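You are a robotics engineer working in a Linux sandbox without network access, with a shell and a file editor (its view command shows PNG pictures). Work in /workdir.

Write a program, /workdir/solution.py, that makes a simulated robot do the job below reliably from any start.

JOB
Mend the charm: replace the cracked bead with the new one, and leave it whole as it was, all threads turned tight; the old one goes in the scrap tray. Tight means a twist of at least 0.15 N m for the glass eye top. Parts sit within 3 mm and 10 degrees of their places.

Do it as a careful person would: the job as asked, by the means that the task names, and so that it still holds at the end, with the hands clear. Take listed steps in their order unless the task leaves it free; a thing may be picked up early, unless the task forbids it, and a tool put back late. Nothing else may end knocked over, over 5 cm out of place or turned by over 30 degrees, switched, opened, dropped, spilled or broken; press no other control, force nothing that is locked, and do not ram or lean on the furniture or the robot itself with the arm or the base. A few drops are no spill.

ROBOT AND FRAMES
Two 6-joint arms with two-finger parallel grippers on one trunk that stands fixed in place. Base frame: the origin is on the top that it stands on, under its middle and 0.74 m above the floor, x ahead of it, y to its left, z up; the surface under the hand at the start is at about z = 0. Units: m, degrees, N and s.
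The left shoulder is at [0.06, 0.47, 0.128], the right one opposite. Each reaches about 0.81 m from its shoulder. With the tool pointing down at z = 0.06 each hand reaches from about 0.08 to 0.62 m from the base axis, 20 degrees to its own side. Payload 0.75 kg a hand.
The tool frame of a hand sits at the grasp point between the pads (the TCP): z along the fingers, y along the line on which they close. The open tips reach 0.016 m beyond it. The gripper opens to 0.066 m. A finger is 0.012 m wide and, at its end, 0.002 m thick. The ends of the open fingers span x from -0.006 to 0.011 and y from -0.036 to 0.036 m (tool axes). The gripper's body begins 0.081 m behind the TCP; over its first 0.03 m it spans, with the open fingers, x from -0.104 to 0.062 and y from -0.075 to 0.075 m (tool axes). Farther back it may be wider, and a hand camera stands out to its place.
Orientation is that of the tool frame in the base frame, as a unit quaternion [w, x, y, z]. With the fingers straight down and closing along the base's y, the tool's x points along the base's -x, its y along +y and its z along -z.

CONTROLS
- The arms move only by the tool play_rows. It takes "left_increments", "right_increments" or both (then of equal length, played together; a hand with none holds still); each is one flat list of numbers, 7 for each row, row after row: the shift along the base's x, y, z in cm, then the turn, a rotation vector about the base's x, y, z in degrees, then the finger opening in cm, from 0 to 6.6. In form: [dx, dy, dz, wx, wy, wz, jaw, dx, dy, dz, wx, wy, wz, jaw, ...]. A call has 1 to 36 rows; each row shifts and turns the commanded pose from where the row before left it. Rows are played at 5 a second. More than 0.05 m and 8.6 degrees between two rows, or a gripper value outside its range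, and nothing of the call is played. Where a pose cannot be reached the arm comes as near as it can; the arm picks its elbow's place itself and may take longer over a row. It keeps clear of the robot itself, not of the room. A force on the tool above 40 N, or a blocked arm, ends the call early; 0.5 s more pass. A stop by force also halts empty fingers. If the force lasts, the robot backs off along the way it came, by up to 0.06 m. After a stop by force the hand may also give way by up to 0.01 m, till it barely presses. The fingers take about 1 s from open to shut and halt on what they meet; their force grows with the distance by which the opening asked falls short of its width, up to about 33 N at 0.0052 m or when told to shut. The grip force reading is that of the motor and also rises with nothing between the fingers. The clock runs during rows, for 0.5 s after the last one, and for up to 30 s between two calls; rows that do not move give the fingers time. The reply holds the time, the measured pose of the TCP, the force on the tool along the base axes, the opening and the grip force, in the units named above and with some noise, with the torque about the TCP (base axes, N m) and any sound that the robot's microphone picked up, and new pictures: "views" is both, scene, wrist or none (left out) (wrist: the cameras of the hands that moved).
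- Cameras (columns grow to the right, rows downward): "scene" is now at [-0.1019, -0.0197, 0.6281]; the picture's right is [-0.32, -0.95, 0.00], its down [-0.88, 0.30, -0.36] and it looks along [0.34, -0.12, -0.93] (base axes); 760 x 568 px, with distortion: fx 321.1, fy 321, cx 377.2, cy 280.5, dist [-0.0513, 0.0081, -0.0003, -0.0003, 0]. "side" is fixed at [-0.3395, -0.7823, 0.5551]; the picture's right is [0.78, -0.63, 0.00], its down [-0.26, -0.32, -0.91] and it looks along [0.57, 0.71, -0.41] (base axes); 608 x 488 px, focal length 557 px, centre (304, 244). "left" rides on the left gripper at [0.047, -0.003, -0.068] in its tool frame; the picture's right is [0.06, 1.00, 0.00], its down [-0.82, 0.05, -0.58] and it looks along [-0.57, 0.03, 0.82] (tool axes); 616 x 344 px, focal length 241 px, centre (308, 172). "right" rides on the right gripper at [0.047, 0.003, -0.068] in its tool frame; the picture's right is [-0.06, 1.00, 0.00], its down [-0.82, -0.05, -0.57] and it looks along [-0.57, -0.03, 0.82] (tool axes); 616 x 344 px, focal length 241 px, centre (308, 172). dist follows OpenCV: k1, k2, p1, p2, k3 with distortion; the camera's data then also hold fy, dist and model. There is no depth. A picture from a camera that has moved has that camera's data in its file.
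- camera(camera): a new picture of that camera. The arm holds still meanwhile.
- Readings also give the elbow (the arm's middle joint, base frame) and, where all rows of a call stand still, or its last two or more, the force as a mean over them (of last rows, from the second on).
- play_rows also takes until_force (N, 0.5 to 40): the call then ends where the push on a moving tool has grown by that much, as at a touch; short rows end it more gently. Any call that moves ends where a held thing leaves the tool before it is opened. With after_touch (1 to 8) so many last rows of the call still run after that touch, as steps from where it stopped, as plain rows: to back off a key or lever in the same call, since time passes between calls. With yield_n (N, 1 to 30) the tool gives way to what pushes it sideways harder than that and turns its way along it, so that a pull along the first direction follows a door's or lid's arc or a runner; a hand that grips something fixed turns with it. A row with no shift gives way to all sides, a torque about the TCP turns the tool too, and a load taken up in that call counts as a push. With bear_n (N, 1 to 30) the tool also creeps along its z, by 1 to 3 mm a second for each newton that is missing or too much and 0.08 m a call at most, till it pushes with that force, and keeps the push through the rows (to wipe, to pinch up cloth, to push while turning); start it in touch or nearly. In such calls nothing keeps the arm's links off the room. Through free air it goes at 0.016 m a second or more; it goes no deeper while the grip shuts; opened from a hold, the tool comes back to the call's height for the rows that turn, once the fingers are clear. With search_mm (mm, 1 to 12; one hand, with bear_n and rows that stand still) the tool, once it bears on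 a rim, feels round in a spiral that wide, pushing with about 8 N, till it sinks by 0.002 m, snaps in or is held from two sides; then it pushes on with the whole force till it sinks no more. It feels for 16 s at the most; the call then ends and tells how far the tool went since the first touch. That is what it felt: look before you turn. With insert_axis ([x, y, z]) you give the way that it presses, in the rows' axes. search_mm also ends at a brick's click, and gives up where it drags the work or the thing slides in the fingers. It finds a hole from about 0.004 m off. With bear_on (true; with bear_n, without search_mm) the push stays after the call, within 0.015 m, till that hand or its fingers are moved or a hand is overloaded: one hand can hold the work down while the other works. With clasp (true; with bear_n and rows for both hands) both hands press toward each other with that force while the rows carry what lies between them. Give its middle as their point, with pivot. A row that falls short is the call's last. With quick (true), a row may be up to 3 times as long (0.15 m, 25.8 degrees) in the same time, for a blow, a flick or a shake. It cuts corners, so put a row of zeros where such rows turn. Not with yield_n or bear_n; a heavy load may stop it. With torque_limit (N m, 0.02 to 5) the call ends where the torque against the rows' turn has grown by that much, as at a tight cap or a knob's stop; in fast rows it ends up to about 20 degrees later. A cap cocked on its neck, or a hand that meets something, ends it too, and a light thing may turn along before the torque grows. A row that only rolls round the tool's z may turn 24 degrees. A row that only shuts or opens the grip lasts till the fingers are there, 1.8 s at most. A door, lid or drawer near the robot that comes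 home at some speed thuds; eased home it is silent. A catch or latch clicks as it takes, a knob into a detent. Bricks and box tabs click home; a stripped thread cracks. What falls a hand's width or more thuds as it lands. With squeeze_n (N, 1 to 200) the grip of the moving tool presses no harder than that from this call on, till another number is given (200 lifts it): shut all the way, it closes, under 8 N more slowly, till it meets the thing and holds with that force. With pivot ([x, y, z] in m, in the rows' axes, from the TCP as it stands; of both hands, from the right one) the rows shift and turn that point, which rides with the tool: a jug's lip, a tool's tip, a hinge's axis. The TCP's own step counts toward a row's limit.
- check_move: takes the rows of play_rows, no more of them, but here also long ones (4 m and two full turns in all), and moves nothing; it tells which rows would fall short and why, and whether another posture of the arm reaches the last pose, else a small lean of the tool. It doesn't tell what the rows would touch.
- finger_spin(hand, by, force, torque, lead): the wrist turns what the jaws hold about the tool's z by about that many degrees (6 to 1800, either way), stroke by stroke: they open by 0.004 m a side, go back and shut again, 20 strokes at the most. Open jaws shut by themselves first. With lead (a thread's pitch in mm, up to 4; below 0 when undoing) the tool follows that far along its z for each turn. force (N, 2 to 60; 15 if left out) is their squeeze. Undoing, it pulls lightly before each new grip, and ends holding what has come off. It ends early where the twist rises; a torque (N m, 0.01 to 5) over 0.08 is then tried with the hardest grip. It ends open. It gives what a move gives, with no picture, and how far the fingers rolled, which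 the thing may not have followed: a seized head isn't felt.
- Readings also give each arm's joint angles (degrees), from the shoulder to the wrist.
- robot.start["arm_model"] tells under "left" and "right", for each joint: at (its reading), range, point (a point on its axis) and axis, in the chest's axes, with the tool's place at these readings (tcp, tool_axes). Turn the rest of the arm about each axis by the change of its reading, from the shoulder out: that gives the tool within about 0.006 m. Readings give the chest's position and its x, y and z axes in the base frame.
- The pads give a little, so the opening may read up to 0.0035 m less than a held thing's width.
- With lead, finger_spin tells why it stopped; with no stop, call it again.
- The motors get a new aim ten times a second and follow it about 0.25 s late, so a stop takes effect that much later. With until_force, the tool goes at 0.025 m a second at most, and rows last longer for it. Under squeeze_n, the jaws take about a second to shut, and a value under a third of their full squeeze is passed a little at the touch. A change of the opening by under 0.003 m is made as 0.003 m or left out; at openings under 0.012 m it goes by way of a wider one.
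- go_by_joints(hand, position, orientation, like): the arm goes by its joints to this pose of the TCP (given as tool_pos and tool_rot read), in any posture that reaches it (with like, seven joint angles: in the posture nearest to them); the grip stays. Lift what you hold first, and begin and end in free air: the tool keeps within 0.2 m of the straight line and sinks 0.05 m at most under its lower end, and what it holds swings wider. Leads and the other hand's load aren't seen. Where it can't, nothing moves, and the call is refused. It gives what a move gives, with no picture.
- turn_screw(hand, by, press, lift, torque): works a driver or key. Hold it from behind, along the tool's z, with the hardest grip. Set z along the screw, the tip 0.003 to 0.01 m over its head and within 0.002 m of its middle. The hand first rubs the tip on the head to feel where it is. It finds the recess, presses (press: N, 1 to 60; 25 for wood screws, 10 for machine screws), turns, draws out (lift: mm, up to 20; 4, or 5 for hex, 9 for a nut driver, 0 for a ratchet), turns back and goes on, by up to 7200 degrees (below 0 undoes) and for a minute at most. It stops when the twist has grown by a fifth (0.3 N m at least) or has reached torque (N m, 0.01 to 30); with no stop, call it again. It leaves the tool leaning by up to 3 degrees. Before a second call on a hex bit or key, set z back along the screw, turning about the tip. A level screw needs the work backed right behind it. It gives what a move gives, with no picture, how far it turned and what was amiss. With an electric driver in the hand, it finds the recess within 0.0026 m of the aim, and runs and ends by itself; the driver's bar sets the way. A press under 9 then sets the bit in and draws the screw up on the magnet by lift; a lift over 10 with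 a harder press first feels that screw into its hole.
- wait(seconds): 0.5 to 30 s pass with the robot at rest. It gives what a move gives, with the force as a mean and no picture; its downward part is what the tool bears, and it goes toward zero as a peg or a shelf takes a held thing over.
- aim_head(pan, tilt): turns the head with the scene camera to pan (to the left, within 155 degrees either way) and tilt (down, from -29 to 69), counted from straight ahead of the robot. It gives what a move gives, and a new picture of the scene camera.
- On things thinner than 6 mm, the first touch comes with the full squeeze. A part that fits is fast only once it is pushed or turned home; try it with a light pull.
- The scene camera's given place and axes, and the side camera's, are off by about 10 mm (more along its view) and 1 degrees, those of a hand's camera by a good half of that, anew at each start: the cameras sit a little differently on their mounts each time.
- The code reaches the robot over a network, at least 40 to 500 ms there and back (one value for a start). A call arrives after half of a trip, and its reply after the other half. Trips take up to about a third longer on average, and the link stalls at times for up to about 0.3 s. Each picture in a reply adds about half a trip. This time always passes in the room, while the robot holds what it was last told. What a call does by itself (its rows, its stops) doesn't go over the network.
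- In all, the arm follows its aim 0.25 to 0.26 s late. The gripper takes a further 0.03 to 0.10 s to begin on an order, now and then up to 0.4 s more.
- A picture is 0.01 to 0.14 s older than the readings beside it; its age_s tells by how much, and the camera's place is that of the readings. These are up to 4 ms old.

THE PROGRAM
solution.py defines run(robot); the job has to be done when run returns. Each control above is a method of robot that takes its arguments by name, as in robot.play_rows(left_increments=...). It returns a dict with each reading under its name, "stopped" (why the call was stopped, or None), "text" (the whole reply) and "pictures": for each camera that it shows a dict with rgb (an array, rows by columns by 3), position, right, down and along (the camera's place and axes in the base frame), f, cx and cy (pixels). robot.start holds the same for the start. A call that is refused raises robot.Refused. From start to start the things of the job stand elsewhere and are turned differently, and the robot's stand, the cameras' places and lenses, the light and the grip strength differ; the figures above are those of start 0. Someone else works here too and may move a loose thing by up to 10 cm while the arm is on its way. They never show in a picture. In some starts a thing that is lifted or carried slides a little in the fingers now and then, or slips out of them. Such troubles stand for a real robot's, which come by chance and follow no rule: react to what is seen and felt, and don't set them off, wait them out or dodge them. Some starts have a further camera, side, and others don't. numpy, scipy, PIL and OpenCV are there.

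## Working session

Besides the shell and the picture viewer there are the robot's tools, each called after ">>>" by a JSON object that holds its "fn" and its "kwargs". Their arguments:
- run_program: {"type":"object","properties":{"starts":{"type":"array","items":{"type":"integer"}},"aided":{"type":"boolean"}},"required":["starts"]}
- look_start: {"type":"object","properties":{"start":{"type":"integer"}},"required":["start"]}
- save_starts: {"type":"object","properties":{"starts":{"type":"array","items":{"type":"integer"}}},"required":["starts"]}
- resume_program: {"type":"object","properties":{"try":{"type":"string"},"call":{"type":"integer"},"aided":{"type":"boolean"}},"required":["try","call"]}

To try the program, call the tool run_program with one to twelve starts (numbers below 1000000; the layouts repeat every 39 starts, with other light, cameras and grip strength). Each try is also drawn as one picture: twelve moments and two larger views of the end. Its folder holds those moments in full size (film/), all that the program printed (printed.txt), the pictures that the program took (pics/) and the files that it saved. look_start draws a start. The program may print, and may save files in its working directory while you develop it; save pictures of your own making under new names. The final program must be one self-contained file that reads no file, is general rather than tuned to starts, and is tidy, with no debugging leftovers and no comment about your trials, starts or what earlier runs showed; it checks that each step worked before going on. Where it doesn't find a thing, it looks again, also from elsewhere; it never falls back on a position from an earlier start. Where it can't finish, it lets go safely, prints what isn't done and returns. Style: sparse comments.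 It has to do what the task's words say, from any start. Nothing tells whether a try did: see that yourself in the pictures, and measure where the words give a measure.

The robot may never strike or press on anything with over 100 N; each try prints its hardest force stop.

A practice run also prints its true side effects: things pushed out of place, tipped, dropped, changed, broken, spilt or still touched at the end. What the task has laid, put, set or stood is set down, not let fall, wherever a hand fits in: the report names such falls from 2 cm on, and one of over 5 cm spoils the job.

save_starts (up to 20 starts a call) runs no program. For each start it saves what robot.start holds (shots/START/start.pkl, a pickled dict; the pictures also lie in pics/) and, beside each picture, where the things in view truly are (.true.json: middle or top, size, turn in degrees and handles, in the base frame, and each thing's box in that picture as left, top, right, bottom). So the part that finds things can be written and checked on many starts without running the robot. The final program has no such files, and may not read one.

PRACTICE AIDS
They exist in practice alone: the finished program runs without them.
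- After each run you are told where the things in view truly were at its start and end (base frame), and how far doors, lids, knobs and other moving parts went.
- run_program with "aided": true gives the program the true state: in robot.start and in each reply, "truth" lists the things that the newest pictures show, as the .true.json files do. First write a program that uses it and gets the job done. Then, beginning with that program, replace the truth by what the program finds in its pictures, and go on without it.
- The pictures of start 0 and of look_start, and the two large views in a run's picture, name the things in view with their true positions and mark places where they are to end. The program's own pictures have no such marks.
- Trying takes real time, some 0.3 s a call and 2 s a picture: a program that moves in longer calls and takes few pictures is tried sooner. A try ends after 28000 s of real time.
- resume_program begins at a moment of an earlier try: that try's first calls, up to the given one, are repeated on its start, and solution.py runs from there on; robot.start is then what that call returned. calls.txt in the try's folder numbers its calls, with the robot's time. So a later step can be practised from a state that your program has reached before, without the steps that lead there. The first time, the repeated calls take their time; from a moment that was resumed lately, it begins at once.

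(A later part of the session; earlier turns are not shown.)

>>> {"fn": "run_program", "kwargs": {"starts": [0,5,1,6,8,17,34,35], "aided": true}}

```text
start 0: the program crashed; ended at 229 s after 149 calls; force stops 0; side effects: wj charm eye is still touched; picture: runs/016_start0/film.png
truly, at the start (base frame, m): charm foot middle [0.137, 0.022, 0.074], turned -89.0 degrees; amethyst bead middle [0.137, 0.022, 0.044], turned -89.0 degrees; brass spacer middle [0.137, 0.022, 0.065], turned -89.0 degrees; new bead middle [0.026, -0.31, 0.027], turned 138.0 degrees; white spacer middle [0.137, 0.022, 0.106], turned -89.0 degrees; carnelian bead middle [0.137, 0.022, 0.125], turned -89.0 degrees; glass eye top middle [0.137, 0.022, 0.167], turned -89.0 degrees; cracked bead middle [0.137, 0.022, 0.085], turned -89.0 degrees; scrap tray top [0.156, 0.185, 0.004], turned -75.0 degrees; sealed bead pot middle [0.45, -0.54, 0.039], turned -90.0 degrees; sealed bead pot middle [0.47, -0.45, 0.039], turned -90.0 degrees; scrap tray middle [0.156, 0.185, 0.013], turned -75.0 degrees; sealed bead pot middle [0.46, 0.45, 0.039], turned -90.0 degrees; leaflet middle [0.344, -0.014, 0.133], turned -90.0 degrees
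truly, at the end (base frame, m): charm foot middle [0.136, 0.02, 0.074], turned -84.0 degrees; amethyst bead middle [0.136, 0.02, 0.044], turned -84.0 degrees; brass spacer middle [0.136, 0.02, 0.065], turned -84.0 degrees; new bead middle [0.026, -0.31, 0.027], turned 138.0 degrees; white spacer middle [0.136, 0.02, 0.106], turned -83.0 degrees; carnelian bead middle [0.136, 0.02, 0.125], turned -83.0 degrees; glass eye top middle [0.137, 0.022, 0.202], turned 107.0 degrees; cracked bead middle [0.136, 0.02, 0.086], turned -84.0 degrees; scrap tray top [0.156, 0.185, 0.004], turned -75.0 degrees; leaflet middle [0.344, -0.014, 0.133], turned -90.0 degrees; scrap tray middle [0.156, 0.185, 0.013], turned -75.0 degrees; bead peg board middle [0.067, -0.22, 0.011], turned -86.0 degrees; sealed bead pot middle [0.45, -0.54, 0.039], turned -90.0 degrees; sealed bead pot middle [0.47, -0.45, 0.039], turned -90.0 degrees
 14.1] [-48.  -3.  -5.] TRUE rel [  0.    0.  170.5] tilt 0.0 yaw -74 | foot z 0.5 tilt 0.0 yaw -85
  charm 0 [125.9  12.1   1.6] [ 0.1 -0. ] 0.90
  top 1.68 106.63 0.85
  turned True -97.81 [ 1.9 -4.1 18.9] [60. 23. -4.] TRUE rel [  0.    0.  170.5] tilt 0.0 yaw 106 | foot z 0.5 tilt 0.0 yaw -84
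  charm 0 [126.1  11.9   1.8] [0. 0.] 0.92
  top 2.09 -74.37 0.83
  turned True -97.56 [ 1.  -4.1 17.9] [25. 19. -6.] TRUE rel [  0.    0.  170.5] tilt 0.0 yaw -75 | foot z 0.5 tilt 0.0 yaw -84
  charm 0 [125.7  12.5   1.5] [ 0.2 -0.1] 0.92
  top 2.51 105.60 0.90
  turned True -97.32 [-0.5 -1.7 18. ] [51.  2. -3.] TRUE rel [  0.    0.  171.5] tilt 0.0 yaw 106 | foot z 0.5 tilt 0.0 yaw -84
  charm 0 [125.7  12.    1.7] [ 0.2 -0. ] 0.94
  top 2.81 106.31 0.87
  turned True -97.30 [ 1.  -2.5 16.4] [-4. 13. -9.] TRUE rel [  0.    1.  171.5] tilt 0.0 yaw -75 | foot z 0.5 tilt 0.0 yaw -84
  charm 0 [126.1  12.8   1.8] [-0.  -0.1] 0.94
  top 3.36 106.15 0.86
  turned True -97.37 [ 1.7 -3.1 15.3] [  2.  -7. -10.] TRUE rel [  0.    1.  171.5] tilt 1.0 yaw 106 | foot z 0.5 tilt 0.0 yaw -84
  held glass eye top [0.1 0.  8.8] [-0.5  0.5] 0.91 42.50
lift 0.09 [np.float64(0.8823529411764706), np.float64(0.8654970760233918)] [-0.1  1.6 -2. ] TRUE rel [  0.    3.  184.5] tilt 0.0 yaw 107 | foot z 0.5 tilt 0.0 yaw -84
== call 149 clock 229.4 [('new ', 'table'), ('glas', 'hand')]
Traceback (most recent call last):
  File "solution.py", line 1726, in run
    job.advance()
    ~~~~~~~~~~~^^
  File "solution.py", line 1614, in advance
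    self.thread(arm) if self.can_thread(arm) else self.park(arm)
                                                  ~~~~~~~~~^^^^^
  File "solution.py", line 1280, in park
    goal, cost = self.choose_placing(arm, place, 0.05)
                 ~~~~~~~~~~~~~~~~~~~^^^^^^^^^^^^^^^^^^
  File "solution.py", line 1244, in choose_placing
    R, cost = self.placings(arm, askew)
              ~~~~~~~~~~~~~^^^^^^^^^^^^
  File "solution.py", line 1235, in placings
    return (np.vstack([turn_z(YAWS) @ R for R, _ in options]), np.repeat([cost for _, cost in options], len(YAWS)))
                       ~~~~~~~~~~~~~^~~
ValueError: matmul: Input operand 1 does not have enough dimensions (has 0, gufunc core with signature (n?,k),(k,m?)->(n?,m?) requires 1)

start 5: the program crashed; ended at 266 s after 149 calls; force stops 0; side effects: wj charm eye is still touched; picture: runs/016_start5/film.png
truly, at the start (base frame, m): charm foot middle [0.154, -0.002, 0.074], turned -90.0 degrees; amethyst bead middle [0.154, -0.002, 0.044], turned -90.0 degrees; brass spacer middle [0.154, -0.002, 0.065], turned -90.0 degrees; new bead middle [0.19, -0.098, 0.015], turned 134.0 degrees; white spacer middle [0.154, -0.002, 0.106], turned -90.0 degrees; carnelian bead middle [0.154, -0.002, 0.125], turned -90.0 degrees; glass eye top middle [0.154, -0.002, 0.167], turned -90.0 degrees; cracked bead middle [0.154, -0.002, 0.085], turned -90.0 degrees; scrap tray top [0.132, 0.188, 0.004], turned -63.0 degrees; scrap tray middle [0.132, 0.188, 0.013], turned -63.0 degrees; sealed bead pot middle [0.5, -0.54, 0.039], turned -90.0 degrees; sealed bead pot middle [0.52, -0.45, 0.039], turned -90.0 degrees; leaflet middle [0.431, -0.108, 0.133], turned -78.0 degrees; sealed bead pot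 middle [0.51, 0.45, 0.039], turned -90.0 degrees
truly, at the end (base frame, m): charm foot middle [0.151, -0.007, 0.074], turned -82.0 degrees; amethyst bead middle [0.151, -0.007, 0.044], turned -82.0 degrees; brass spacer middle [0.151, -0.007, 0.065], turned -82.0 degrees; new bead middle [0.19, -0.098, 0.015], turned 134.0 degrees; white spacer middle [0.151, -0.007, 0.106], turned -82.0 degrees; carnelian bead middle [0.151, -0.007, 0.125], turned -82.0 degrees; glass eye top middle [0.15, -0.007, 0.203], turned 87.0 degrees; cracked bead middle [0.151, -0.007, 0.086], turned -82.0 degrees; scrap tray top [0.132, 0.188, 0.004], turned -63.0 degrees; bead peg board middle [0.048, -0.171, 0.011], turned -79.0 degrees; scrap tray middle [0.132, 0.188, 0.013], turned -63.0 degrees; leaflet middle [0.431, -0.108, 0.133], turned -78.0 degrees; sealed bead pot middle [0.51, 0.45, 0.039], turned -90.0 degrees
] [-31.  -6.  -3.] TRUE rel [  0.    0.  170.5] tilt 0.0 yaw -93 | foot z 0.5 tilt 0.0 yaw -83
  charm 0 [158.3  -9.3   2.5] [-0.2  0.1] 0.86
  top 1.54 85.45 0.92
  turned True -97.17 [-0.1  1.7 18.1] [-53.   6.  -4.] TRUE rel [  0.    0.  170.5] tilt 0.0 yaw 86 | foot z 0.5 tilt 0.0 yaw -83
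  charm 0 [158.2  -9.3   2.8] [-0.2  0.1] 0.90
  top 1.97 84.86 0.94
  turned True -97.35 [-0.2 -1.8 18.5] [-69.  13.  -3.] TRUE rel [  0.    0.  170.5] tilt 0.0 yaw -93 | foot z 0.5 tilt 0.0 yaw -82
  charm 0 [158.4  -8.8   2.6] [-0.2  0.1] 0.92
  top 2.46 85.63 0.92
  turned True -97.21 [-0.5 -1.4 14.5] [17.  2. -5.] TRUE rel [  0.    0.  171.5] tilt 0.0 yaw 87 | foot z 0.5 tilt 0.0 yaw -82
  charm 0 [157.9  -9.4   2.8] [-0.1  0.2] 0.86
  top 2.87 85.74 0.93
  turned True -97.33 [ 0.1  2.  15.7] [16.  0. -5.] TRUE rel [  0.    0.  171.5] tilt 0.0 yaw -93 | foot z 0.5 tilt 0.0 yaw -82
  charm 0 [158.3 -10.5   2.7] [-0.2  0.1] 0.88
  top 3.23 85.59 0.93
  turned True -97.02 [ 0.1  3.9 16.3] [  5. -14.  -8.] TRUE rel [  0.   -1.  171.5] tilt 0.0 yaw 86 | foot z 0.5 tilt 0.0 yaw -82
  held glass eye top [ 0.6 -0.   7.7] [-0.5 -0.2] 0.96 42.70
lift -0.36 [np.float64(0.9166666666666666), np.float64(0.9060773480662984)] [-1.3 -5.  -3.1] TRUE rel [  2.   -1.  183.5] tilt 1.0 yaw 86 | foot z 0.5 tilt 0.0 yaw -82
== call 149 clock 266.0 [('new ', 'table'), ('glas', 'hand')]
Traceback (most recent call last):
  File "solution.py", line 1726, in run
    job.advance()
    ~~~~~~~~~~~^^
  File "solution.py", line 1614, in advance
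    self.thread(arm) if self.can_thread(arm) else self.park(arm)
                                                  ~~~~~~~~~^^^^^
  File "solution.py", line 1280, in park
    goal, cost = self.choose_placing(arm, place, 0.05)
                 ~~~~~~~~~~~~~~~~~~~^^^^^^^^^^^^^^^^^^
  File "solution.py", line 1244, in choose_placing
    R, cost = self.placings(arm, askew)
              ~~~~~~~~~~~~~^^^^^^^^^^^^
  File "solution.py", line 1235, in placings
    return (np.vstack([turn_z(YAWS) @ R for R, _ in options]), np.repeat([cost for _, cost in options], len(YAWS)))
                       ~~~~~~~~~~~~~^~~
ValueError: matmul: Input operand 1 does not have enough dimensions (has 0, gufunc core with signature (n?,k),(k,m?)->(n?,m?) requires 1)

start 1: the program crashed; ended at 224 s after 147 calls; force stops 0; side effects: wj charm eye is still touched; picture: runs/016_start1/film.png
truly, at the start (base frame, m): charm foot middle [0.129, -0.046, 0.074], turned -138.0 degrees; amethyst bead middle [0.129, -0.046, 0.044], turned -138.0 degrees; brass spacer middle [0.129, -0.046, 0.065], turned -138.0 degrees; new bead middle [-0.017, -0.233, 0.016], turned 100.0 degrees; white spacer middle [0.129, -0.046, 0.106], turned -138.0 degrees; carnelian bead middle [0.129, -0.046, 0.125], turned -138.0 degrees; glass eye top middle [0.129, -0.046, 0.167], turned -138.0 degrees; cracked bead middle [0.129, -0.046, 0.085], turned -138.0 degrees; scrap tray top [0.127, 0.149, 0.004], turned -55.0 degrees; leaflet middle [0.484, -0.108, 0.133], turned -92.0 degrees; scrap tray middle [0.127, 0.149, 0.013], turned -55.0 degrees; bead peg board middle [0.086, -0.264, 0.011], turned -92.0 degrees
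truly, at the end (base frame, m): charm foot middle [0.13, -0.045, 0.074], turned -134.0 degrees; amethyst bead middle [0.13, -0.045, 0.044], turned -134.0 degrees; brass spacer middle [0.13, -0.045, 0.065], turned -134.0 degrees; new bead middle [-0.017, -0.233, 0.016], turned 100.0 degrees; white spacer middle [0.13, -0.045, 0.106], turned -134.0 degrees; carnelian bead middle [0.13, -0.045, 0.125], turned -134.0 degrees; glass eye top middle [0.129, -0.047, 0.199], turned 89.0 degrees; cracked bead middle [0.13, -0.045, 0.086], turned -134.0 degrees; scrap tray top [0.127, 0.149, 0.004], turned -55.0 degrees; scrap tray middle [0.127, 0.149, 0.013], turned -55.0 degrees; bead peg board middle [0.086, -0.264, 0.011], turned -92.0 degrees; leaflet middle [0.484, -0.108, 0.133], turned -92.0 degrees; sealed bead pot middle [0.51, 0.4, 0.039], turned -90.0 degrees
 [ 0.3 -0.4 14.2] [13.  9. -3.] TRUE rel [  0.    0.  170.5] tilt 0.0 yaw -91 | foot z 0.5 tilt 0.0 yaw -134
  charm 0 [119.1 -43.8   2. ] [0.1 0.5] 0.88
  top 1.88 89.70 0.98
  turned True -97.36 [ 1.2 -1.8 14.9] [31. 10. -1.] TRUE rel [  0.    0.  170.5] tilt 0.0 yaw 88 | foot z 0.5 tilt 0.0 yaw -134
  charm 0 [119.2 -43.5   2.1] [0.1 0.4] 0.89
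  top 2.30 89.36 0.96
  turned True -97.11 [-0.8  2.3 17. ] [-25.  13.   0.] TRUE rel [  0.   -1.  171.5] tilt 0.0 yaw -92 | foot z 0.5 tilt 0.0 yaw -134
  charm 0 [118.9 -43.6   2.2] [0.1 0.4] 0.87
  top 2.62 89.36 0.90
  turned True -97.18 [ 1.1 -1.5 16.4] [20. 11. -2.] TRUE rel [  0.    0.  171.5] tilt 0.0 yaw 88 | foot z 0.5 tilt 0.0 yaw -134
  charm 0 [119.1 -43.5   2.1] [0.1 0.4] 0.90
  top 3.11 89.45 0.97
  turned True -96.99 [ 0.4  2.1 15.2] [-8.  6. -5.] TRUE rel [ -1.    0.  171.5] tilt 0.0 yaw -92 | foot z 0.5 tilt 0.0 yaw -134
  charm 0 [119.1 -43.4   2.3] [0.1 0.4] 0.86
  top 3.32 89.90 0.94
  turned True -97.05 [-0.4 -1.4 13.8] [23.  5. -7.] TRUE rel [  0.    0.  171.5] tilt 0.0 yaw 89 | foot z 0.5 tilt 0.0 yaw -134
  held glass eye top [0.7 0.  4.7] [ 0.  -0.2] 0.99 42.30
lift 1.04 [np.float64(0.9714285714285714), np.float64(0.9831460674157303)] [-0.1 -1.5 -2.9] TRUE rel [  0.   -2.  183.5] tilt 1.0 yaw 89 | foot z 0.5 tilt 0.0 yaw -134
== call 147 clock 224.4 [('new ', 'table'), ('glas', 'hand')]
Traceback (most recent call last):
  File "solution.py", line 1726, in run
    job.advance()
    ~~~~~~~~~~~^^
  File "solution.py", line 1614, in advance
    self.thread(arm) if self.can_thread(arm) else self.park(arm)
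                                                  ~~~~~~~~~^^^^^
  File "solution.py", line 1280, in park
    goal, cost = self.choose_placing(arm, place, 0.05)
                 ~~~~~~~~~~~~~~~~~~~^^^^^^^^^^^^^^^^^^
  File "solution.py", line 1244, in choose_placing
    R, cost = self.placings(arm, askew)
              ~~~~~~~~~~~~~^^^^^^^^^^^^
  File "solution.py", line 1235, in placings
    return (np.vstack([turn_z(YAWS) @ R for R, _ in options]), np.repeat([cost for _, cost in options], len(YAWS)))
                       ~~~~~~~~~~~~~^~~
ValueError: matmul: Input operand 1 does not have enough dimensions (has 0, gufunc core with signature (n?,k),(k,m?)->(n?,m?) requires 1)

start 6: the program crashed; ended at 239 s after 155 calls; force stops 0; side effects: wj charm eye is still touched; picture: runs/016_start6/film.png
truly, at the start (base frame, m): charm foot middle [0.216, -0.04, 0.074], turned -103.0 degrees; amethyst bead middle [0.216, -0.04, 0.044], turned -103.0 degrees; brass spacer middle [0.216, -0.04, 0.065], turned -103.0 degrees; new bead middle [-0.006, -0.342, 0.016], turned 52.0 degrees; white spacer middle [0.216, -0.04, 0.106], turned -103.0 degrees; carnelian bead middle [0.216, -0.04, 0.125], turned -103.0 degrees; glass eye top middle [0.216, -0.04, 0.167], turned -103.0 degrees; cracked bead middle [0.216, -0.04, 0.085], turned -103.0 degrees; scrap tray top [0.215, 0.202, 0.004], turned -93.0 degrees; leaflet middle [0.416, 0.05, 0.133], turned -85.0 degrees; scrap tray middle [0.215, 0.202, 0.013], turned -93.0 degrees; bead peg board middle [0.099, -0.259, 0.011], turned -95.0 degrees
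truly, at the end (base frame, m): charm foot middle [0.217, -0.04, 0.074], turned -99.0 degrees; amethyst bead middle [0.217, -0.04, 0.044], turned -99.0 degrees; brass spacer middle [0.217, -0.04, 0.065], turned -99.0 degrees; new bead middle [-0.006, -0.342, 0.016], turned 52.0 degrees; white spacer middle [0.217, -0.04, 0.106], turned -99.0 degrees; carnelian bead middle [0.217, -0.04, 0.125], turned -99.0 degrees; glass eye top middle [0.216, -0.041, 0.202], turned 77.0 degrees; cracked bead middle [0.217, -0.04, 0.086], turned -99.0 degrees; scrap tray top [0.215, 0.202, 0.004], turned -93.0 degrees; leaflet middle [0.416, 0.05, 0.133], turned -85.0 degrees; scrap tray middle [0.215, 0.202, 0.013], turned -93.0 degrees; bead peg board middle [0.099, -0.259, 0.011], turned -95.0 degrees; sealed bead pot middle [0.51, 0.45, 0.039], turned -90.0 degrees
7 15.5] [-18.   6.  -3.] TRUE rel [  0.    0.  170.5] tilt 0.0 yaw -103 | foot z 0.5 tilt 0.0 yaw -100
  charm 0 [219.9 -43.6   1.6] [-0.1  0.5] 0.96
  top 1.82 77.31 0.91
  turned True -97.59 [ 0.9  4.1 17.7] [-37.  23.  -3.] TRUE rel [  0.    0.  170.5] tilt 0.0 yaw 77 | foot z 0.5 tilt 0.0 yaw -100
  charm 0 [219.9 -43.5   1.5] [-0.   0.5] 0.93
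  top 2.27 76.75 0.89
  turned True -97.66 [-0.2  2.1 18.9] [-67.  23.   0.] TRUE rel [  0.    0.  170.5] tilt 0.0 yaw -103 | foot z 0.5 tilt 0.0 yaw -100
  charm 0 [219.7 -43.4   1.3] [0.  0.5] 0.91
  top 2.64 77.31 0.88
  turned True -97.54 [ 0.9  3.6 17.1] [-34.  27.   4.] TRUE rel [ -1.   -1.  171.5] tilt 0.0 yaw 77 | foot z 0.5 tilt 0.0 yaw -99
  charm 0 [220.1 -43.8   1.6] [-0.1  0.5] 0.89
  top 3.10 77.00 0.88
  turned True -97.45 [-1.2  0.1 17. ] [-3. 12. -5.] TRUE rel [  0.    0.  171.5] tilt 0.0 yaw -103 | foot z 0.5 tilt 0.0 yaw -99
  charm 0 [220.  -43.7   1.6] [-0.2  0.5] 0.95
  top 3.58 77.56 0.92
  turned True -97.07 [ 0.   2.1 17.3] [-22.   9.  -8.] TRUE rel [ -1.    0.  171.5] tilt 1.0 yaw 77 | foot z 0.5 tilt 0.0 yaw -99
  held glass eye top [-0.3  0.1  7.3] [-0.6  0.6] 0.97 42.50
lift -0.17 [np.float64(0.8852459016393442), np.float64(0.875)] [-0.1 -1.6 -2.9] TRUE rel [ -1.   -2.  182.5] tilt 1.0 yaw 77 | foot z 0.5 tilt 0.0 yaw -99
== call 155 clock 238.7 [('new ', 'table'), ('glas', 'hand')]
Traceback (most recent call last):
  File "solution.py", line 1726, in run
    job.advance()
    ~~~~~~~~~~~^^
  File "solution.py", line 1614, in advance
    self.thread(arm) if self.can_thread(arm) else self.park(arm)
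                                                  ~~~~~~~~~^^^^^
  File "solution.py", line 1280, in park
    goal, cost = self.choose_placing(arm, place, 0.05)
                 ~~~~~~~~~~~~~~~~~~~^^^^^^^^^^^^^^^^^^
  File "solution.py", line 1244, in choose_placing
    R, cost = self.placings(arm, askew)
              ~~~~~~~~~~~~~^^^^^^^^^^^^
  File "solution.py", line 1235, in placings
    return (np.vstack([turn_z(YAWS) @ R for R, _ in options]), np.repeat([cost for _, cost in options], len(YAWS)))
                       ~~~~~~~~~~~~~^~~
ValueError: matmul: Input operand 1 does not have enough dimensions (has 0, gufunc core with signature (n?,k),(k,m?)->(n?,m?) requires 1)

start 8: the program crashed; ended at 264 s after 155 calls; force stops 0; side effects: wj charm eye is still touched; picture: runs/016_start8/film.png
truly, at the start (base frame, m): charm foot middle [0.26, -0.168, 0.074], turned -102.0 degrees; amethyst bead middle [0.26, -0.168, 0.044], turned -102.0 degrees; brass spacer middle [0.26, -0.168, 0.065], turned -102.0 degrees; new bead middle [0.248, -0.314, 0.015], turned -76.0 degrees; white spacer middle [0.26, -0.168, 0.106], turned -102.0 degrees; carnelian bead middle [0.26, -0.168, 0.125], turned -102.0 degrees; glass eye top middle [0.26, -0.168, 0.167], turned -102.0 degrees; cracked bead middle [0.26, -0.168, 0.085], turned -102.0 degrees; scrap tray top [0.209, -0.022, 0.004], turned 16.0 degrees; sealed bead pot middle [0.47, -0.5, 0.039], turned -90.0 degrees; sealed bead pot middle [0.45, -0.59, 0.039], turned -90.0 degrees; sealed bead pot middle [0.46, 0.4, 0.039], turned -90.0 degrees; leaflet middle [0.435, -0.142, 0.133], turned -88.0 degrees
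truly, at the end (base frame, m): charm foot middle [0.262, -0.166, 0.074], turned -97.0 degrees; amethyst bead middle [0.262, -0.167, 0.044], turned -97.0 degrees; brass spacer middle [0.262, -0.167, 0.065], turned -96.0 degrees; new bead middle [0.248, -0.314, 0.015], turned -76.0 degrees; white spacer middle [0.262, -0.167, 0.106], turned -96.0 degrees; carnelian bead middle [0.262, -0.167, 0.125], turned -96.0 degrees; glass eye top middle [0.262, -0.166, 0.201], turned 65.0 degrees; cracked bead middle [0.262, -0.167, 0.086], turned -96.0 degrees; scrap tray top [0.209, -0.022, 0.004], turned 16.0 degrees; leaflet middle [0.435, -0.142, 0.133], turned -88.0 degrees; scrap tray middle [0.209, -0.022, 0.013], turned 16.0 degrees; bead peg board middle [0.008, -0.214, 0.011], turned -62.0 degrees; sealed bead pot middle [0.46, 0.4, 0.039], turned -90.0 degrees; sealed bead pot middle [0.47, -0.5, 0.039], turned -90.0 degrees
.  -5.] TRUE rel [  0.    0.  170.5] tilt 0.0 yaw -115 | foot z 0.5 tilt 0.0 yaw -102
  charm 0 [ 255.7 -160.2    2.2] [0.  0.6] 0.97
  top 2.24 65.39 0.92
  turned True -97.14 [ 0.7 -0.3 16.3] [ 9. 22. -4.] TRUE rel [  0.    0.  170.5] tilt 0.0 yaw 65 | foot z 0.5 tilt 0.0 yaw -101
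  charm 0 [ 256.3 -159.9    1.9] [0.1 0.5] 0.96
  top 2.92 65.79 0.94
  turned True -97.44 [ 1.9  1.3 16.8] [-45.  36.  -7.] TRUE rel [  0.    0.  170.5] tilt 0.0 yaw -116 | foot z 0.5 tilt 0.0 yaw -97
  charm 0 [ 258.4 -158.7    1.8] [-0.   0.5] 0.96
  top 3.31 64.76 0.93
  turned True -97.58 [ 1.   1.2 14.7] [-2. 12. -4.] TRUE rel [ -1.    0.  171.5] tilt 0.0 yaw 64 | foot z 0.5 tilt 0.0 yaw -97
  charm 0 [ 258.  -158.8    2.2] [0.1 0.6] 0.95
  top 3.51 65.03 0.92
  turned True -97.48 [ 1.3  0.7 16. ] [-22.  31.  -6.] TRUE rel [ -1.   -1.  171.5] tilt 1.0 yaw -116 | foot z 0.5 tilt 1.0 yaw -97
  charm 0 [ 257.7 -158.7    2.1] [0.1 0.5] 0.95
  top 3.95 -115.13 0.94
  turned True -97.13 [ 0.7  1.9 13.4] [ 8. 21. -8.] TRUE rel [  0.    0.  171.5] tilt 0.0 yaw 64 | foot z 0.5 tilt 0.0 yaw -97
  held glass eye top [ 0.7 -0.1  7.9] [-0.3 -0.1] 0.95 42.70
lift -0.19 [np.float64(0.9558011049723757), np.float64(0.9505494505494505)] [ 0.4 -0.6 -2.3] TRUE rel [  1.   -1.  184.5] tilt 0.0 yaw 65 | foot z 0.5 tilt 0.0 yaw -97
== call 155 clock 263.9 [('new ', 'table'), ('glas', 'hand')]
Traceback (most recent call last):
  File "solution.py", line 1726, in run
    job.advance()
    ~~~~~~~~~~~^^
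  File "solution.py", line 1614, in advance
    self.thread(arm) if self.can_thread(arm) else self.park(arm)
                                                  ~~~~~~~~~^^^^^
  File "solution.py", line 1280, in park
    goal, cost = self.choose_placing(arm, place, 0.05)
                 ~~~~~~~~~~~~~~~~~~~^^^^^^^^^^^^^^^^^^
  File "solution.py", line 1244, in choose_placing
    R, cost = self.placings(arm, askew)
              ~~~~~~~~~~~~~^^^^^^^^^^^^
  File "solution.py", line 1235, in placings
    return (np.vstack([turn_z(YAWS) @ R for R, _ in options]), np.repeat([cost for _, cost in options], len(YAWS)))
                       ~~~~~~~~~~~~~^~~
ValueError: matmul: Input operand 1 does not have enough dimensions (has 0, gufunc core with signature (n?,k),(k,m?)->(n?,m?) requires 1)

start 17: the program crashed; ended at 239 s after 147 calls; force stops 0; side effects: wj charm eye is still touched; picture: runs/016_start17/film.png
truly, at the start (base frame, m): charm foot middle [0.089, 0.187, 0.074], turned -100.0 degrees; amethyst bead middle [0.089, 0.187, 0.044], turned -100.0 degrees; brass spacer middle [0.089, 0.187, 0.065], turned -100.0 degrees; new bead middle [0.124, 0.001, 0.015], turned 77.0 degrees; white spacer middle [0.089, 0.187, 0.106], turned -100.0 degrees; carnelian bead middle [0.089, 0.187, 0.125], turned -100.0 degrees; glass eye top middle [0.089, 0.187, 0.167], turned -100.0 degrees; cracked bead middle [0.089, 0.187, 0.085], turned -100.0 degrees; scrap tray top [0.228, 0.149, 0.004], turned -76.0 degrees; sealed bead pot middle [0.5, -0.44, 0.039], turned -90.0 degrees; leaflet middle [0.415, 0.135, 0.133], turned -93.0 degrees; sealed bead pot middle [0.52, -0.35, 0.039], turned -90.0 degrees; sealed bead pot middle [0.51, 0.55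, 0.039], turned -90.0 degrees; scrap tray middle [0.228, 0.149, 0.013], turned -76.0 degrees; sealed bead pot middle [0.51, -0.69, 0.039], turned -90.0 degrees
truly, at the end (base frame, m): charm foot middle [0.088, 0.185, 0.074], turned -99.0 degrees; amethyst bead middle [0.088, 0.185, 0.044], turned -99.0 degrees; brass spacer middle [0.088, 0.185, 0.065], turned -99.0 degrees; new bead middle [0.124, 0.001, 0.015], turned 77.0 degrees; white spacer middle [0.088, 0.185, 0.106], turned -99.0 degrees; carnelian bead middle [0.088, 0.185, 0.125], turned -98.0 degrees; glass eye top middle [0.088, 0.183, 0.2], turned 103.0 degrees; cracked bead middle [0.088, 0.185, 0.086], turned -99.0 degrees; scrap tray top [0.228, 0.149, 0.004], turned -76.0 degrees; scrap tray middle [0.228, 0.149, 0.013], turned -76.0 degrees; leaflet middle [0.415, 0.135, 0.133], turned -93.0 degrees; sealed bead pot middle [0.5, -0.44, 0.039], turned -90.0 degrees; sealed bead pot middle [0.52, -0.35, 0.039], turned -90.0 degrees; bead peg board middle [0.156, -0.163, 0.011], turned -117.0 degrees; sealed bead pot middle [0.51, -0.69, 0.039], turned -90.0 degrees
.  2. -2.] TRUE rel [  0.    0.  170.5] tilt 0.0 yaw -78 | foot z 0.5 tilt 0.0 yaw -99
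  charm 0 [ 84.2 172.4   0.7] [ 0.1 -0.3] 0.90
  top 2.05 102.25 0.95
  turned True -97.30 [ 1.2 -3.9 14.6] [-23. -11.  -2.] TRUE rel [  0.    0.  170.5] tilt 0.0 yaw 102 | foot z 0.5 tilt 0.0 yaw -99
  charm 0 [ 84.3 172.4   0.6] [ 0.1 -0.2] 0.92
  top 2.40 102.47 0.95
  turned True -97.72 [ 0.  -0.1 17.5] [-26.  -2.  -2.] TRUE rel [  0.    0.  170.5] tilt 0.0 yaw -78 | foot z 0.5 tilt 0.0 yaw -99
  charm 0 [ 84.5 172.8   0.5] [ 0.1 -0.2] 0.90
  top 2.78 102.27 0.95
  turned True -97.84 [-0.2  2.4 18.6] [-4. -4.  0.] TRUE rel [  0.    0.  171.5] tilt 0.0 yaw 102 | foot z 0.5 tilt 0.0 yaw -99
  charm 0 [ 84.3 172.5   0.6] [ 0.  -0.2] 0.93
  top 3.27 102.22 0.96
  turned True -97.16 [-0.1 -1.  16.2] [-10.  -6.  -3.] TRUE rel [  0.    0.  171.5] tilt 0.0 yaw -79 | foot z 0.5 tilt 0.0 yaw -99
  charm 0 [ 84.5 172.5   0.7] [ 0.  -0.2] 0.91
  top 3.55 -78.20 0.96
  turned True -97.31 [ 0.   2.7 17. ] [ 3.  1. -8.] TRUE rel [  0.    0.  171.5] tilt 0.0 yaw 102 | foot z 0.5 tilt 0.0 yaw -99
  held glass eye top [ 0.3 -0.1  6.1] [ 0.1 -0.2] 0.96 42.20
lift 1.53 [np.float64(0.8901098901098901), np.float64(0.9120879120879121)] [-0.5  0.3 -3.1] TRUE rel [ -1.    2.  184.5] tilt 0.0 yaw 103 | foot z 0.5 tilt 0.0 yaw -99
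== call 147 clock 238.6 [('new ', 'table'), ('glas', 'hand')]
Traceback (most recent call last):
  File "solution.py", line 1726, in run
    job.advance()
    ~~~~~~~~~~~^^
  File "solution.py", line 1614, in advance
    self.thread(arm) if self.can_thread(arm) else self.park(arm)
                                                  ~~~~~~~~~^^^^^
  File "solution.py", line 1280, in park
    goal, cost = self.choose_placing(arm, place, 0.05)
                 ~~~~~~~~~~~~~~~~~~~^^^^^^^^^^^^^^^^^^
  File "solution.py", line 1244, in choose_placing
    R, cost = self.placings(arm, askew)
              ~~~~~~~~~~~~~^^^^^^^^^^^^
  File "solution.py", line 1235, in placings
    return (np.vstack([turn_z(YAWS) @ R for R, _ in options]), np.repeat([cost for _, cost in options], len(YAWS)))
                       ~~~~~~~~~~~~~^~~
ValueError: matmul: Input operand 1 does not have enough dimensions (has 0, gufunc core with signature (n?,k),(k,m?)->(n?,m?) requires 1)

start 34: the program crashed; ended at 247 s after 147 calls; force stops 0; side effects: wj charm eye is still touched; picture: runs/016_start34/film.png
truly, at the start (base frame, m): charm foot middle [0.17, 0.002, 0.074], turned -107.0 degrees; amethyst bead middle [0.17, 0.002, 0.044], turned -107.0 degrees; brass spacer middle [0.17, 0.002, 0.065], turned -107.0 degrees; new bead middle [0.346, -0.277, 0.016], turned 143.0 degrees; white spacer middle [0.17, 0.002, 0.106], turned -107.0 degrees; carnelian bead middle [0.17, 0.002, 0.125], turned -107.0 degrees; glass eye top middle [0.17, 0.002, 0.167], turned -107.0 degrees; cracked bead middle [0.17, 0.002, 0.085], turned -107.0 degrees; scrap tray top [0.138, 0.155, 0.004], turned -102.0 degrees; leaflet middle [0.422, -0.048, 0.133], turned -97.0 degrees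; scrap tray middle [0.138, 0.155, 0.013], turned -102.0 degrees; bead peg board middle [0.149, -0.249, 0.011], turned -64.0 degrees; sealed bead pot middle [0.51, 0.45, 0.039], turned -90.0 degrees
truly, at the end (base frame, m): charm foot middle [0.171, 0.0, 0.074], turned -104.0 degrees; amethyst bead middle [0.171, 0.0, 0.044], turned -104.0 degrees; brass spacer middle [0.171, 0.0, 0.065], turned -104.0 degrees; new bead middle [0.346, -0.277, 0.016], turned 143.0 degrees; white spacer middle [0.171, 0.0, 0.106], turned -104.0 degrees; carnelian bead middle [0.171, 0.0, 0.125], turned -104.0 degrees; glass eye top middle [0.171, 0.0, 0.204], turned 83.0 degrees; cracked bead middle [0.171, 0.0, 0.086], turned -104.0 degrees; scrap tray top [0.138, 0.155, 0.004], turned -102.0 degrees; scrap tray middle [0.138, 0.155, 0.013], turned -102.0 degrees; leaflet middle [0.422, -0.048, 0.133], turned -97.0 degrees; bead peg board middle [0.149, -0.249, 0.011], turned -64.0 degrees; sealed bead pot middle [0.51, 0.45, 0.039], turned -90.0 degrees
 4.1 14.4] [-25.   2.  -1.] TRUE rel [  0.    0.  170.5] tilt 0.0 yaw -97 | foot z 0.5 tilt 0.0 yaw -108
  charm 0 [158.8   0.9   2.1] [0.1 0.5] 0.92
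  top 1.62 85.47 0.93
  turned True -97.70 [-1.2 -4.7 15.4] [-19.  -2.  -8.] TRUE rel [  0.    0.  170.5] tilt 0.0 yaw 83 | foot z 0.5 tilt 0.0 yaw -107
  charm 0 [159.7   1.1   2.4] [0.1 0.6] 0.91
  top 2.11 85.54 0.95
  turned True -97.65 [-0.4  0.3 13. ] [34. -1. -2.] TRUE rel [  0.    0.  170.5] tilt 0.0 yaw -97 | foot z 0.5 tilt 0.0 yaw -107
  charm 0 [159.3   1.5   2.2] [0.2 0.6] 0.93
  top 2.41 85.75 0.91
  turned True -97.71 [-1.5 -3.3 16.5] [-6.  6. -4.] TRUE rel [  0.    0.  171.5] tilt 0.0 yaw 84 | foot z 0.5 tilt 0.0 yaw -104
  charm 0 [161.7   2.7   2.5] [0.1 0.5] 0.93
  top 2.76 86.17 0.92
  turned True -97.47 [-0.2 -1.9 13.7] [14. -2. -2.] TRUE rel [  0.    0.  171.5] tilt 0.0 yaw -97 | foot z 0.5 tilt 0.0 yaw -104
  charm 0 [161.5   2.5   2.2] [0.1 0.6] 0.91
  top 3.16 85.83 0.93
  turned True -97.30 [-0.6 -2.3 13.4] [-7.  4. -6.] TRUE rel [ -1.    0.  171.5] tilt 0.0 yaw 83 | foot z 0.5 tilt 0.0 yaw -104
  held glass eye top [ 0.5 -0.   6.7] [ 0.1 -0.4] 0.97 42.80
lift -0.17 [np.float64(0.9120879120879121), np.float64(0.9065934065934066)] [-1.1 -4.  -3.5] TRUE rel [  0.   -1.  181.5] tilt 0.0 yaw 83 | foot z 0.5 tilt 0.0 yaw -104
== call 147 clock 247.4 [('new ', 'table'), ('glas', 'hand')]
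Traceback (most recent call last):
  File "solution.py", line 1726, in run
    job.advance()
    ~~~~~~~~~~~^^
  File "solution.py", line 1614, in advance
    self.thread(arm) if self.can_thread(arm) else self.park(arm)
                                                  ~~~~~~~~~^^^^^
  File "solution.py", line 1280, in park
    goal, cost = self.choose_placing(arm, place, 0.05)
                 ~~~~~~~~~~~~~~~~~~~^^^^^^^^^^^^^^^^^^
  File "solution.py", line 1244, in choose_placing
    R, cost = self.placings(arm, askew)
              ~~~~~~~~~~~~~^^^^^^^^^^^^
  File "solution.py", line 1235, in placings
    return (np.vstack([turn_z(YAWS) @ R for R, _ in options]), np.repeat([cost for _, cost in options], len(YAWS)))
                       ~~~~~~~~~~~~~^~~
ValueError: matmul: Input operand 1 does not have enough dimensions (has 0, gufunc core with signature (n?,k),(k,m?)->(n?,m?) requires 1)

start 35: the program crashed; ended at 251 s after 149 calls; force stops 0; side effects: wj charm eye is still touched; picture: runs/016_start35/film.png
truly, at the start (base frame, m): charm foot middle [0.137, -0.074, 0.074], turned 97.0 degrees; amethyst bead middle [0.137, -0.074, 0.044], turned 97.0 degrees; brass spacer middle [0.137, -0.074, 0.065], turned 97.0 degrees; new bead middle [-0.078, 0.194, 0.016], turned 162.0 degrees; white spacer middle [0.137, -0.074, 0.106], turned 97.0 degrees; carnelian bead middle [0.137, -0.074, 0.125], turned 97.0 degrees; glass eye top middle [0.137, -0.074, 0.167], turned 97.0 degrees; cracked bead middle [0.137, -0.074, 0.085], turned 97.0 degrees; scrap tray top [-0.004, -0.157, 0.004], turned 79.0 degrees
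truly, at the end (base frame, m): charm foot middle [0.136, -0.075, 0.074], turned 99.0 degrees; amethyst bead middle [0.136, -0.075, 0.044], turned 99.0 degrees; brass spacer middle [0.136, -0.075, 0.065], turned 99.0 degrees; new bead middle [-0.078, 0.194, 0.016], turned 162.0 degrees; white spacer middle [0.136, -0.075, 0.106], turned 99.0 degrees; carnelian bead middle [0.136, -0.075, 0.125], turned 99.0 degrees; glass eye top middle [0.136, -0.075, 0.203], turned -93.0 degrees; cracked bead middle [0.136, -0.075, 0.086], turned 99.0 degrees; scrap tray top [-0.004, -0.157, 0.004], turned 79.0 degrees; scrap tray middle [-0.004, -0.157, 0.013], turned 79.0 degrees; bead peg board middle [0.019, 0.177, 0.011], turned 91.0 degrees; leaflet middle [-0.276, -0.035, 0.133], turned 108.0 degrees
 [ 2.1  3.6 16.8] [ 0.  2. -2.] TRUE rel [  0.    0.  170.5] tilt 0.0 yaw 86 | foot z 0.5 tilt 0.0 yaw 98
  charm 0 [132.3 -69.5   0.7] [-0.   0.4] 0.94
  top 2.07 86.61 0.90
  turned True -97.39 [-0.3 -1.8 15.1] [10. 13. -4.] TRUE rel [  0.    0.  170.5] tilt 0.0 yaw -93 | foot z 0.5 tilt 0.0 yaw 99
  charm 0 [132.2 -69.1   0.7] [-0.1  0.5] 0.96
  top 2.28 87.76 0.92
  turned True -97.25 [-0.4 -0.8 16.7] [10. 14. -4.] TRUE rel [  0.    0.  170.5] tilt 0.0 yaw 87 | foot z 0.5 tilt 0.0 yaw 99
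  charm 0 [132.5 -69.    0.7] [-0.1  0.3] 0.95
  top 2.74 87.38 0.94
  turned True -97.38 [-1.   0.2 15.3] [38.  7. -3.] TRUE rel [  0.    0.  171.5] tilt 0.0 yaw -93 | foot z 0.5 tilt 0.0 yaw 98
  charm 0 [132.6 -68.9   0.4] [0.  0.3] 0.97
  top 3.13 -92.47 0.96
  turned True -97.50 [ 0.   3.5 17.1] [-17.  15.  -4.] TRUE rel [  0.    0.  171.5] tilt 0.0 yaw 87 | foot z 0.5 tilt 0.0 yaw 98
  charm 0 [132.7 -68.9   0.8] [-0.1  0.3] 0.97
  top 3.65 87.22 0.94
  turned True -97.13 [ 0.6  2.  15.2] [-22.   2.  -6.] TRUE rel [  0.   -1.  171.5] tilt 0.0 yaw -94 | foot z 0.5 tilt 0.0 yaw 99
  held glass eye top [-1.8 -0.1  6.4] [0.3 0.1] 0.96 42.70
lift 0.81 [np.float64(0.8497409326424871), np.float64(0.8762886597938144)] [ 0.1  1.1 -2.4] TRUE rel [ -3.    0.  183.5] tilt 0.0 yaw -93 | foot z 0.5 tilt 0.0 yaw 99
== call 149 clock 250.5 [('new ', 'table'), ('glas', 'hand')]
Traceback (most recent call last):
  File "solution.py", line 1726, in run
    job.advance()
    ~~~~~~~~~~~^^
  File "solution.py", line 1614, in advance
    self.thread(arm) if self.can_thread(arm) else self.park(arm)
                                                  ~~~~~~~~~^^^^^
  File "solution.py", line 1280, in park
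    goal, cost = self.choose_placing(arm, place, 0.05)
                 ~~~~~~~~~~~~~~~~~~~^^^^^^^^^^^^^^^^^^
  File "solution.py", line 1244, in choose_placing
    R, cost = self.placings(arm, askew)
              ~~~~~~~~~~~~~^^^^^^^^^^^^
  File "solution.py", line 1235, in placings
    return (np.vstack([turn_z(YAWS) @ R for R, _ in options]), np.repeat([cost for _, cost in options], len(YAWS)))
                       ~~~~~~~~~~~~~^~~
ValueError: matmul: Input operand 1 does not have enough dimensions (has 0, gufunc core with signature (n?,k),(k,m?)->(n?,m?) requires 1)
```

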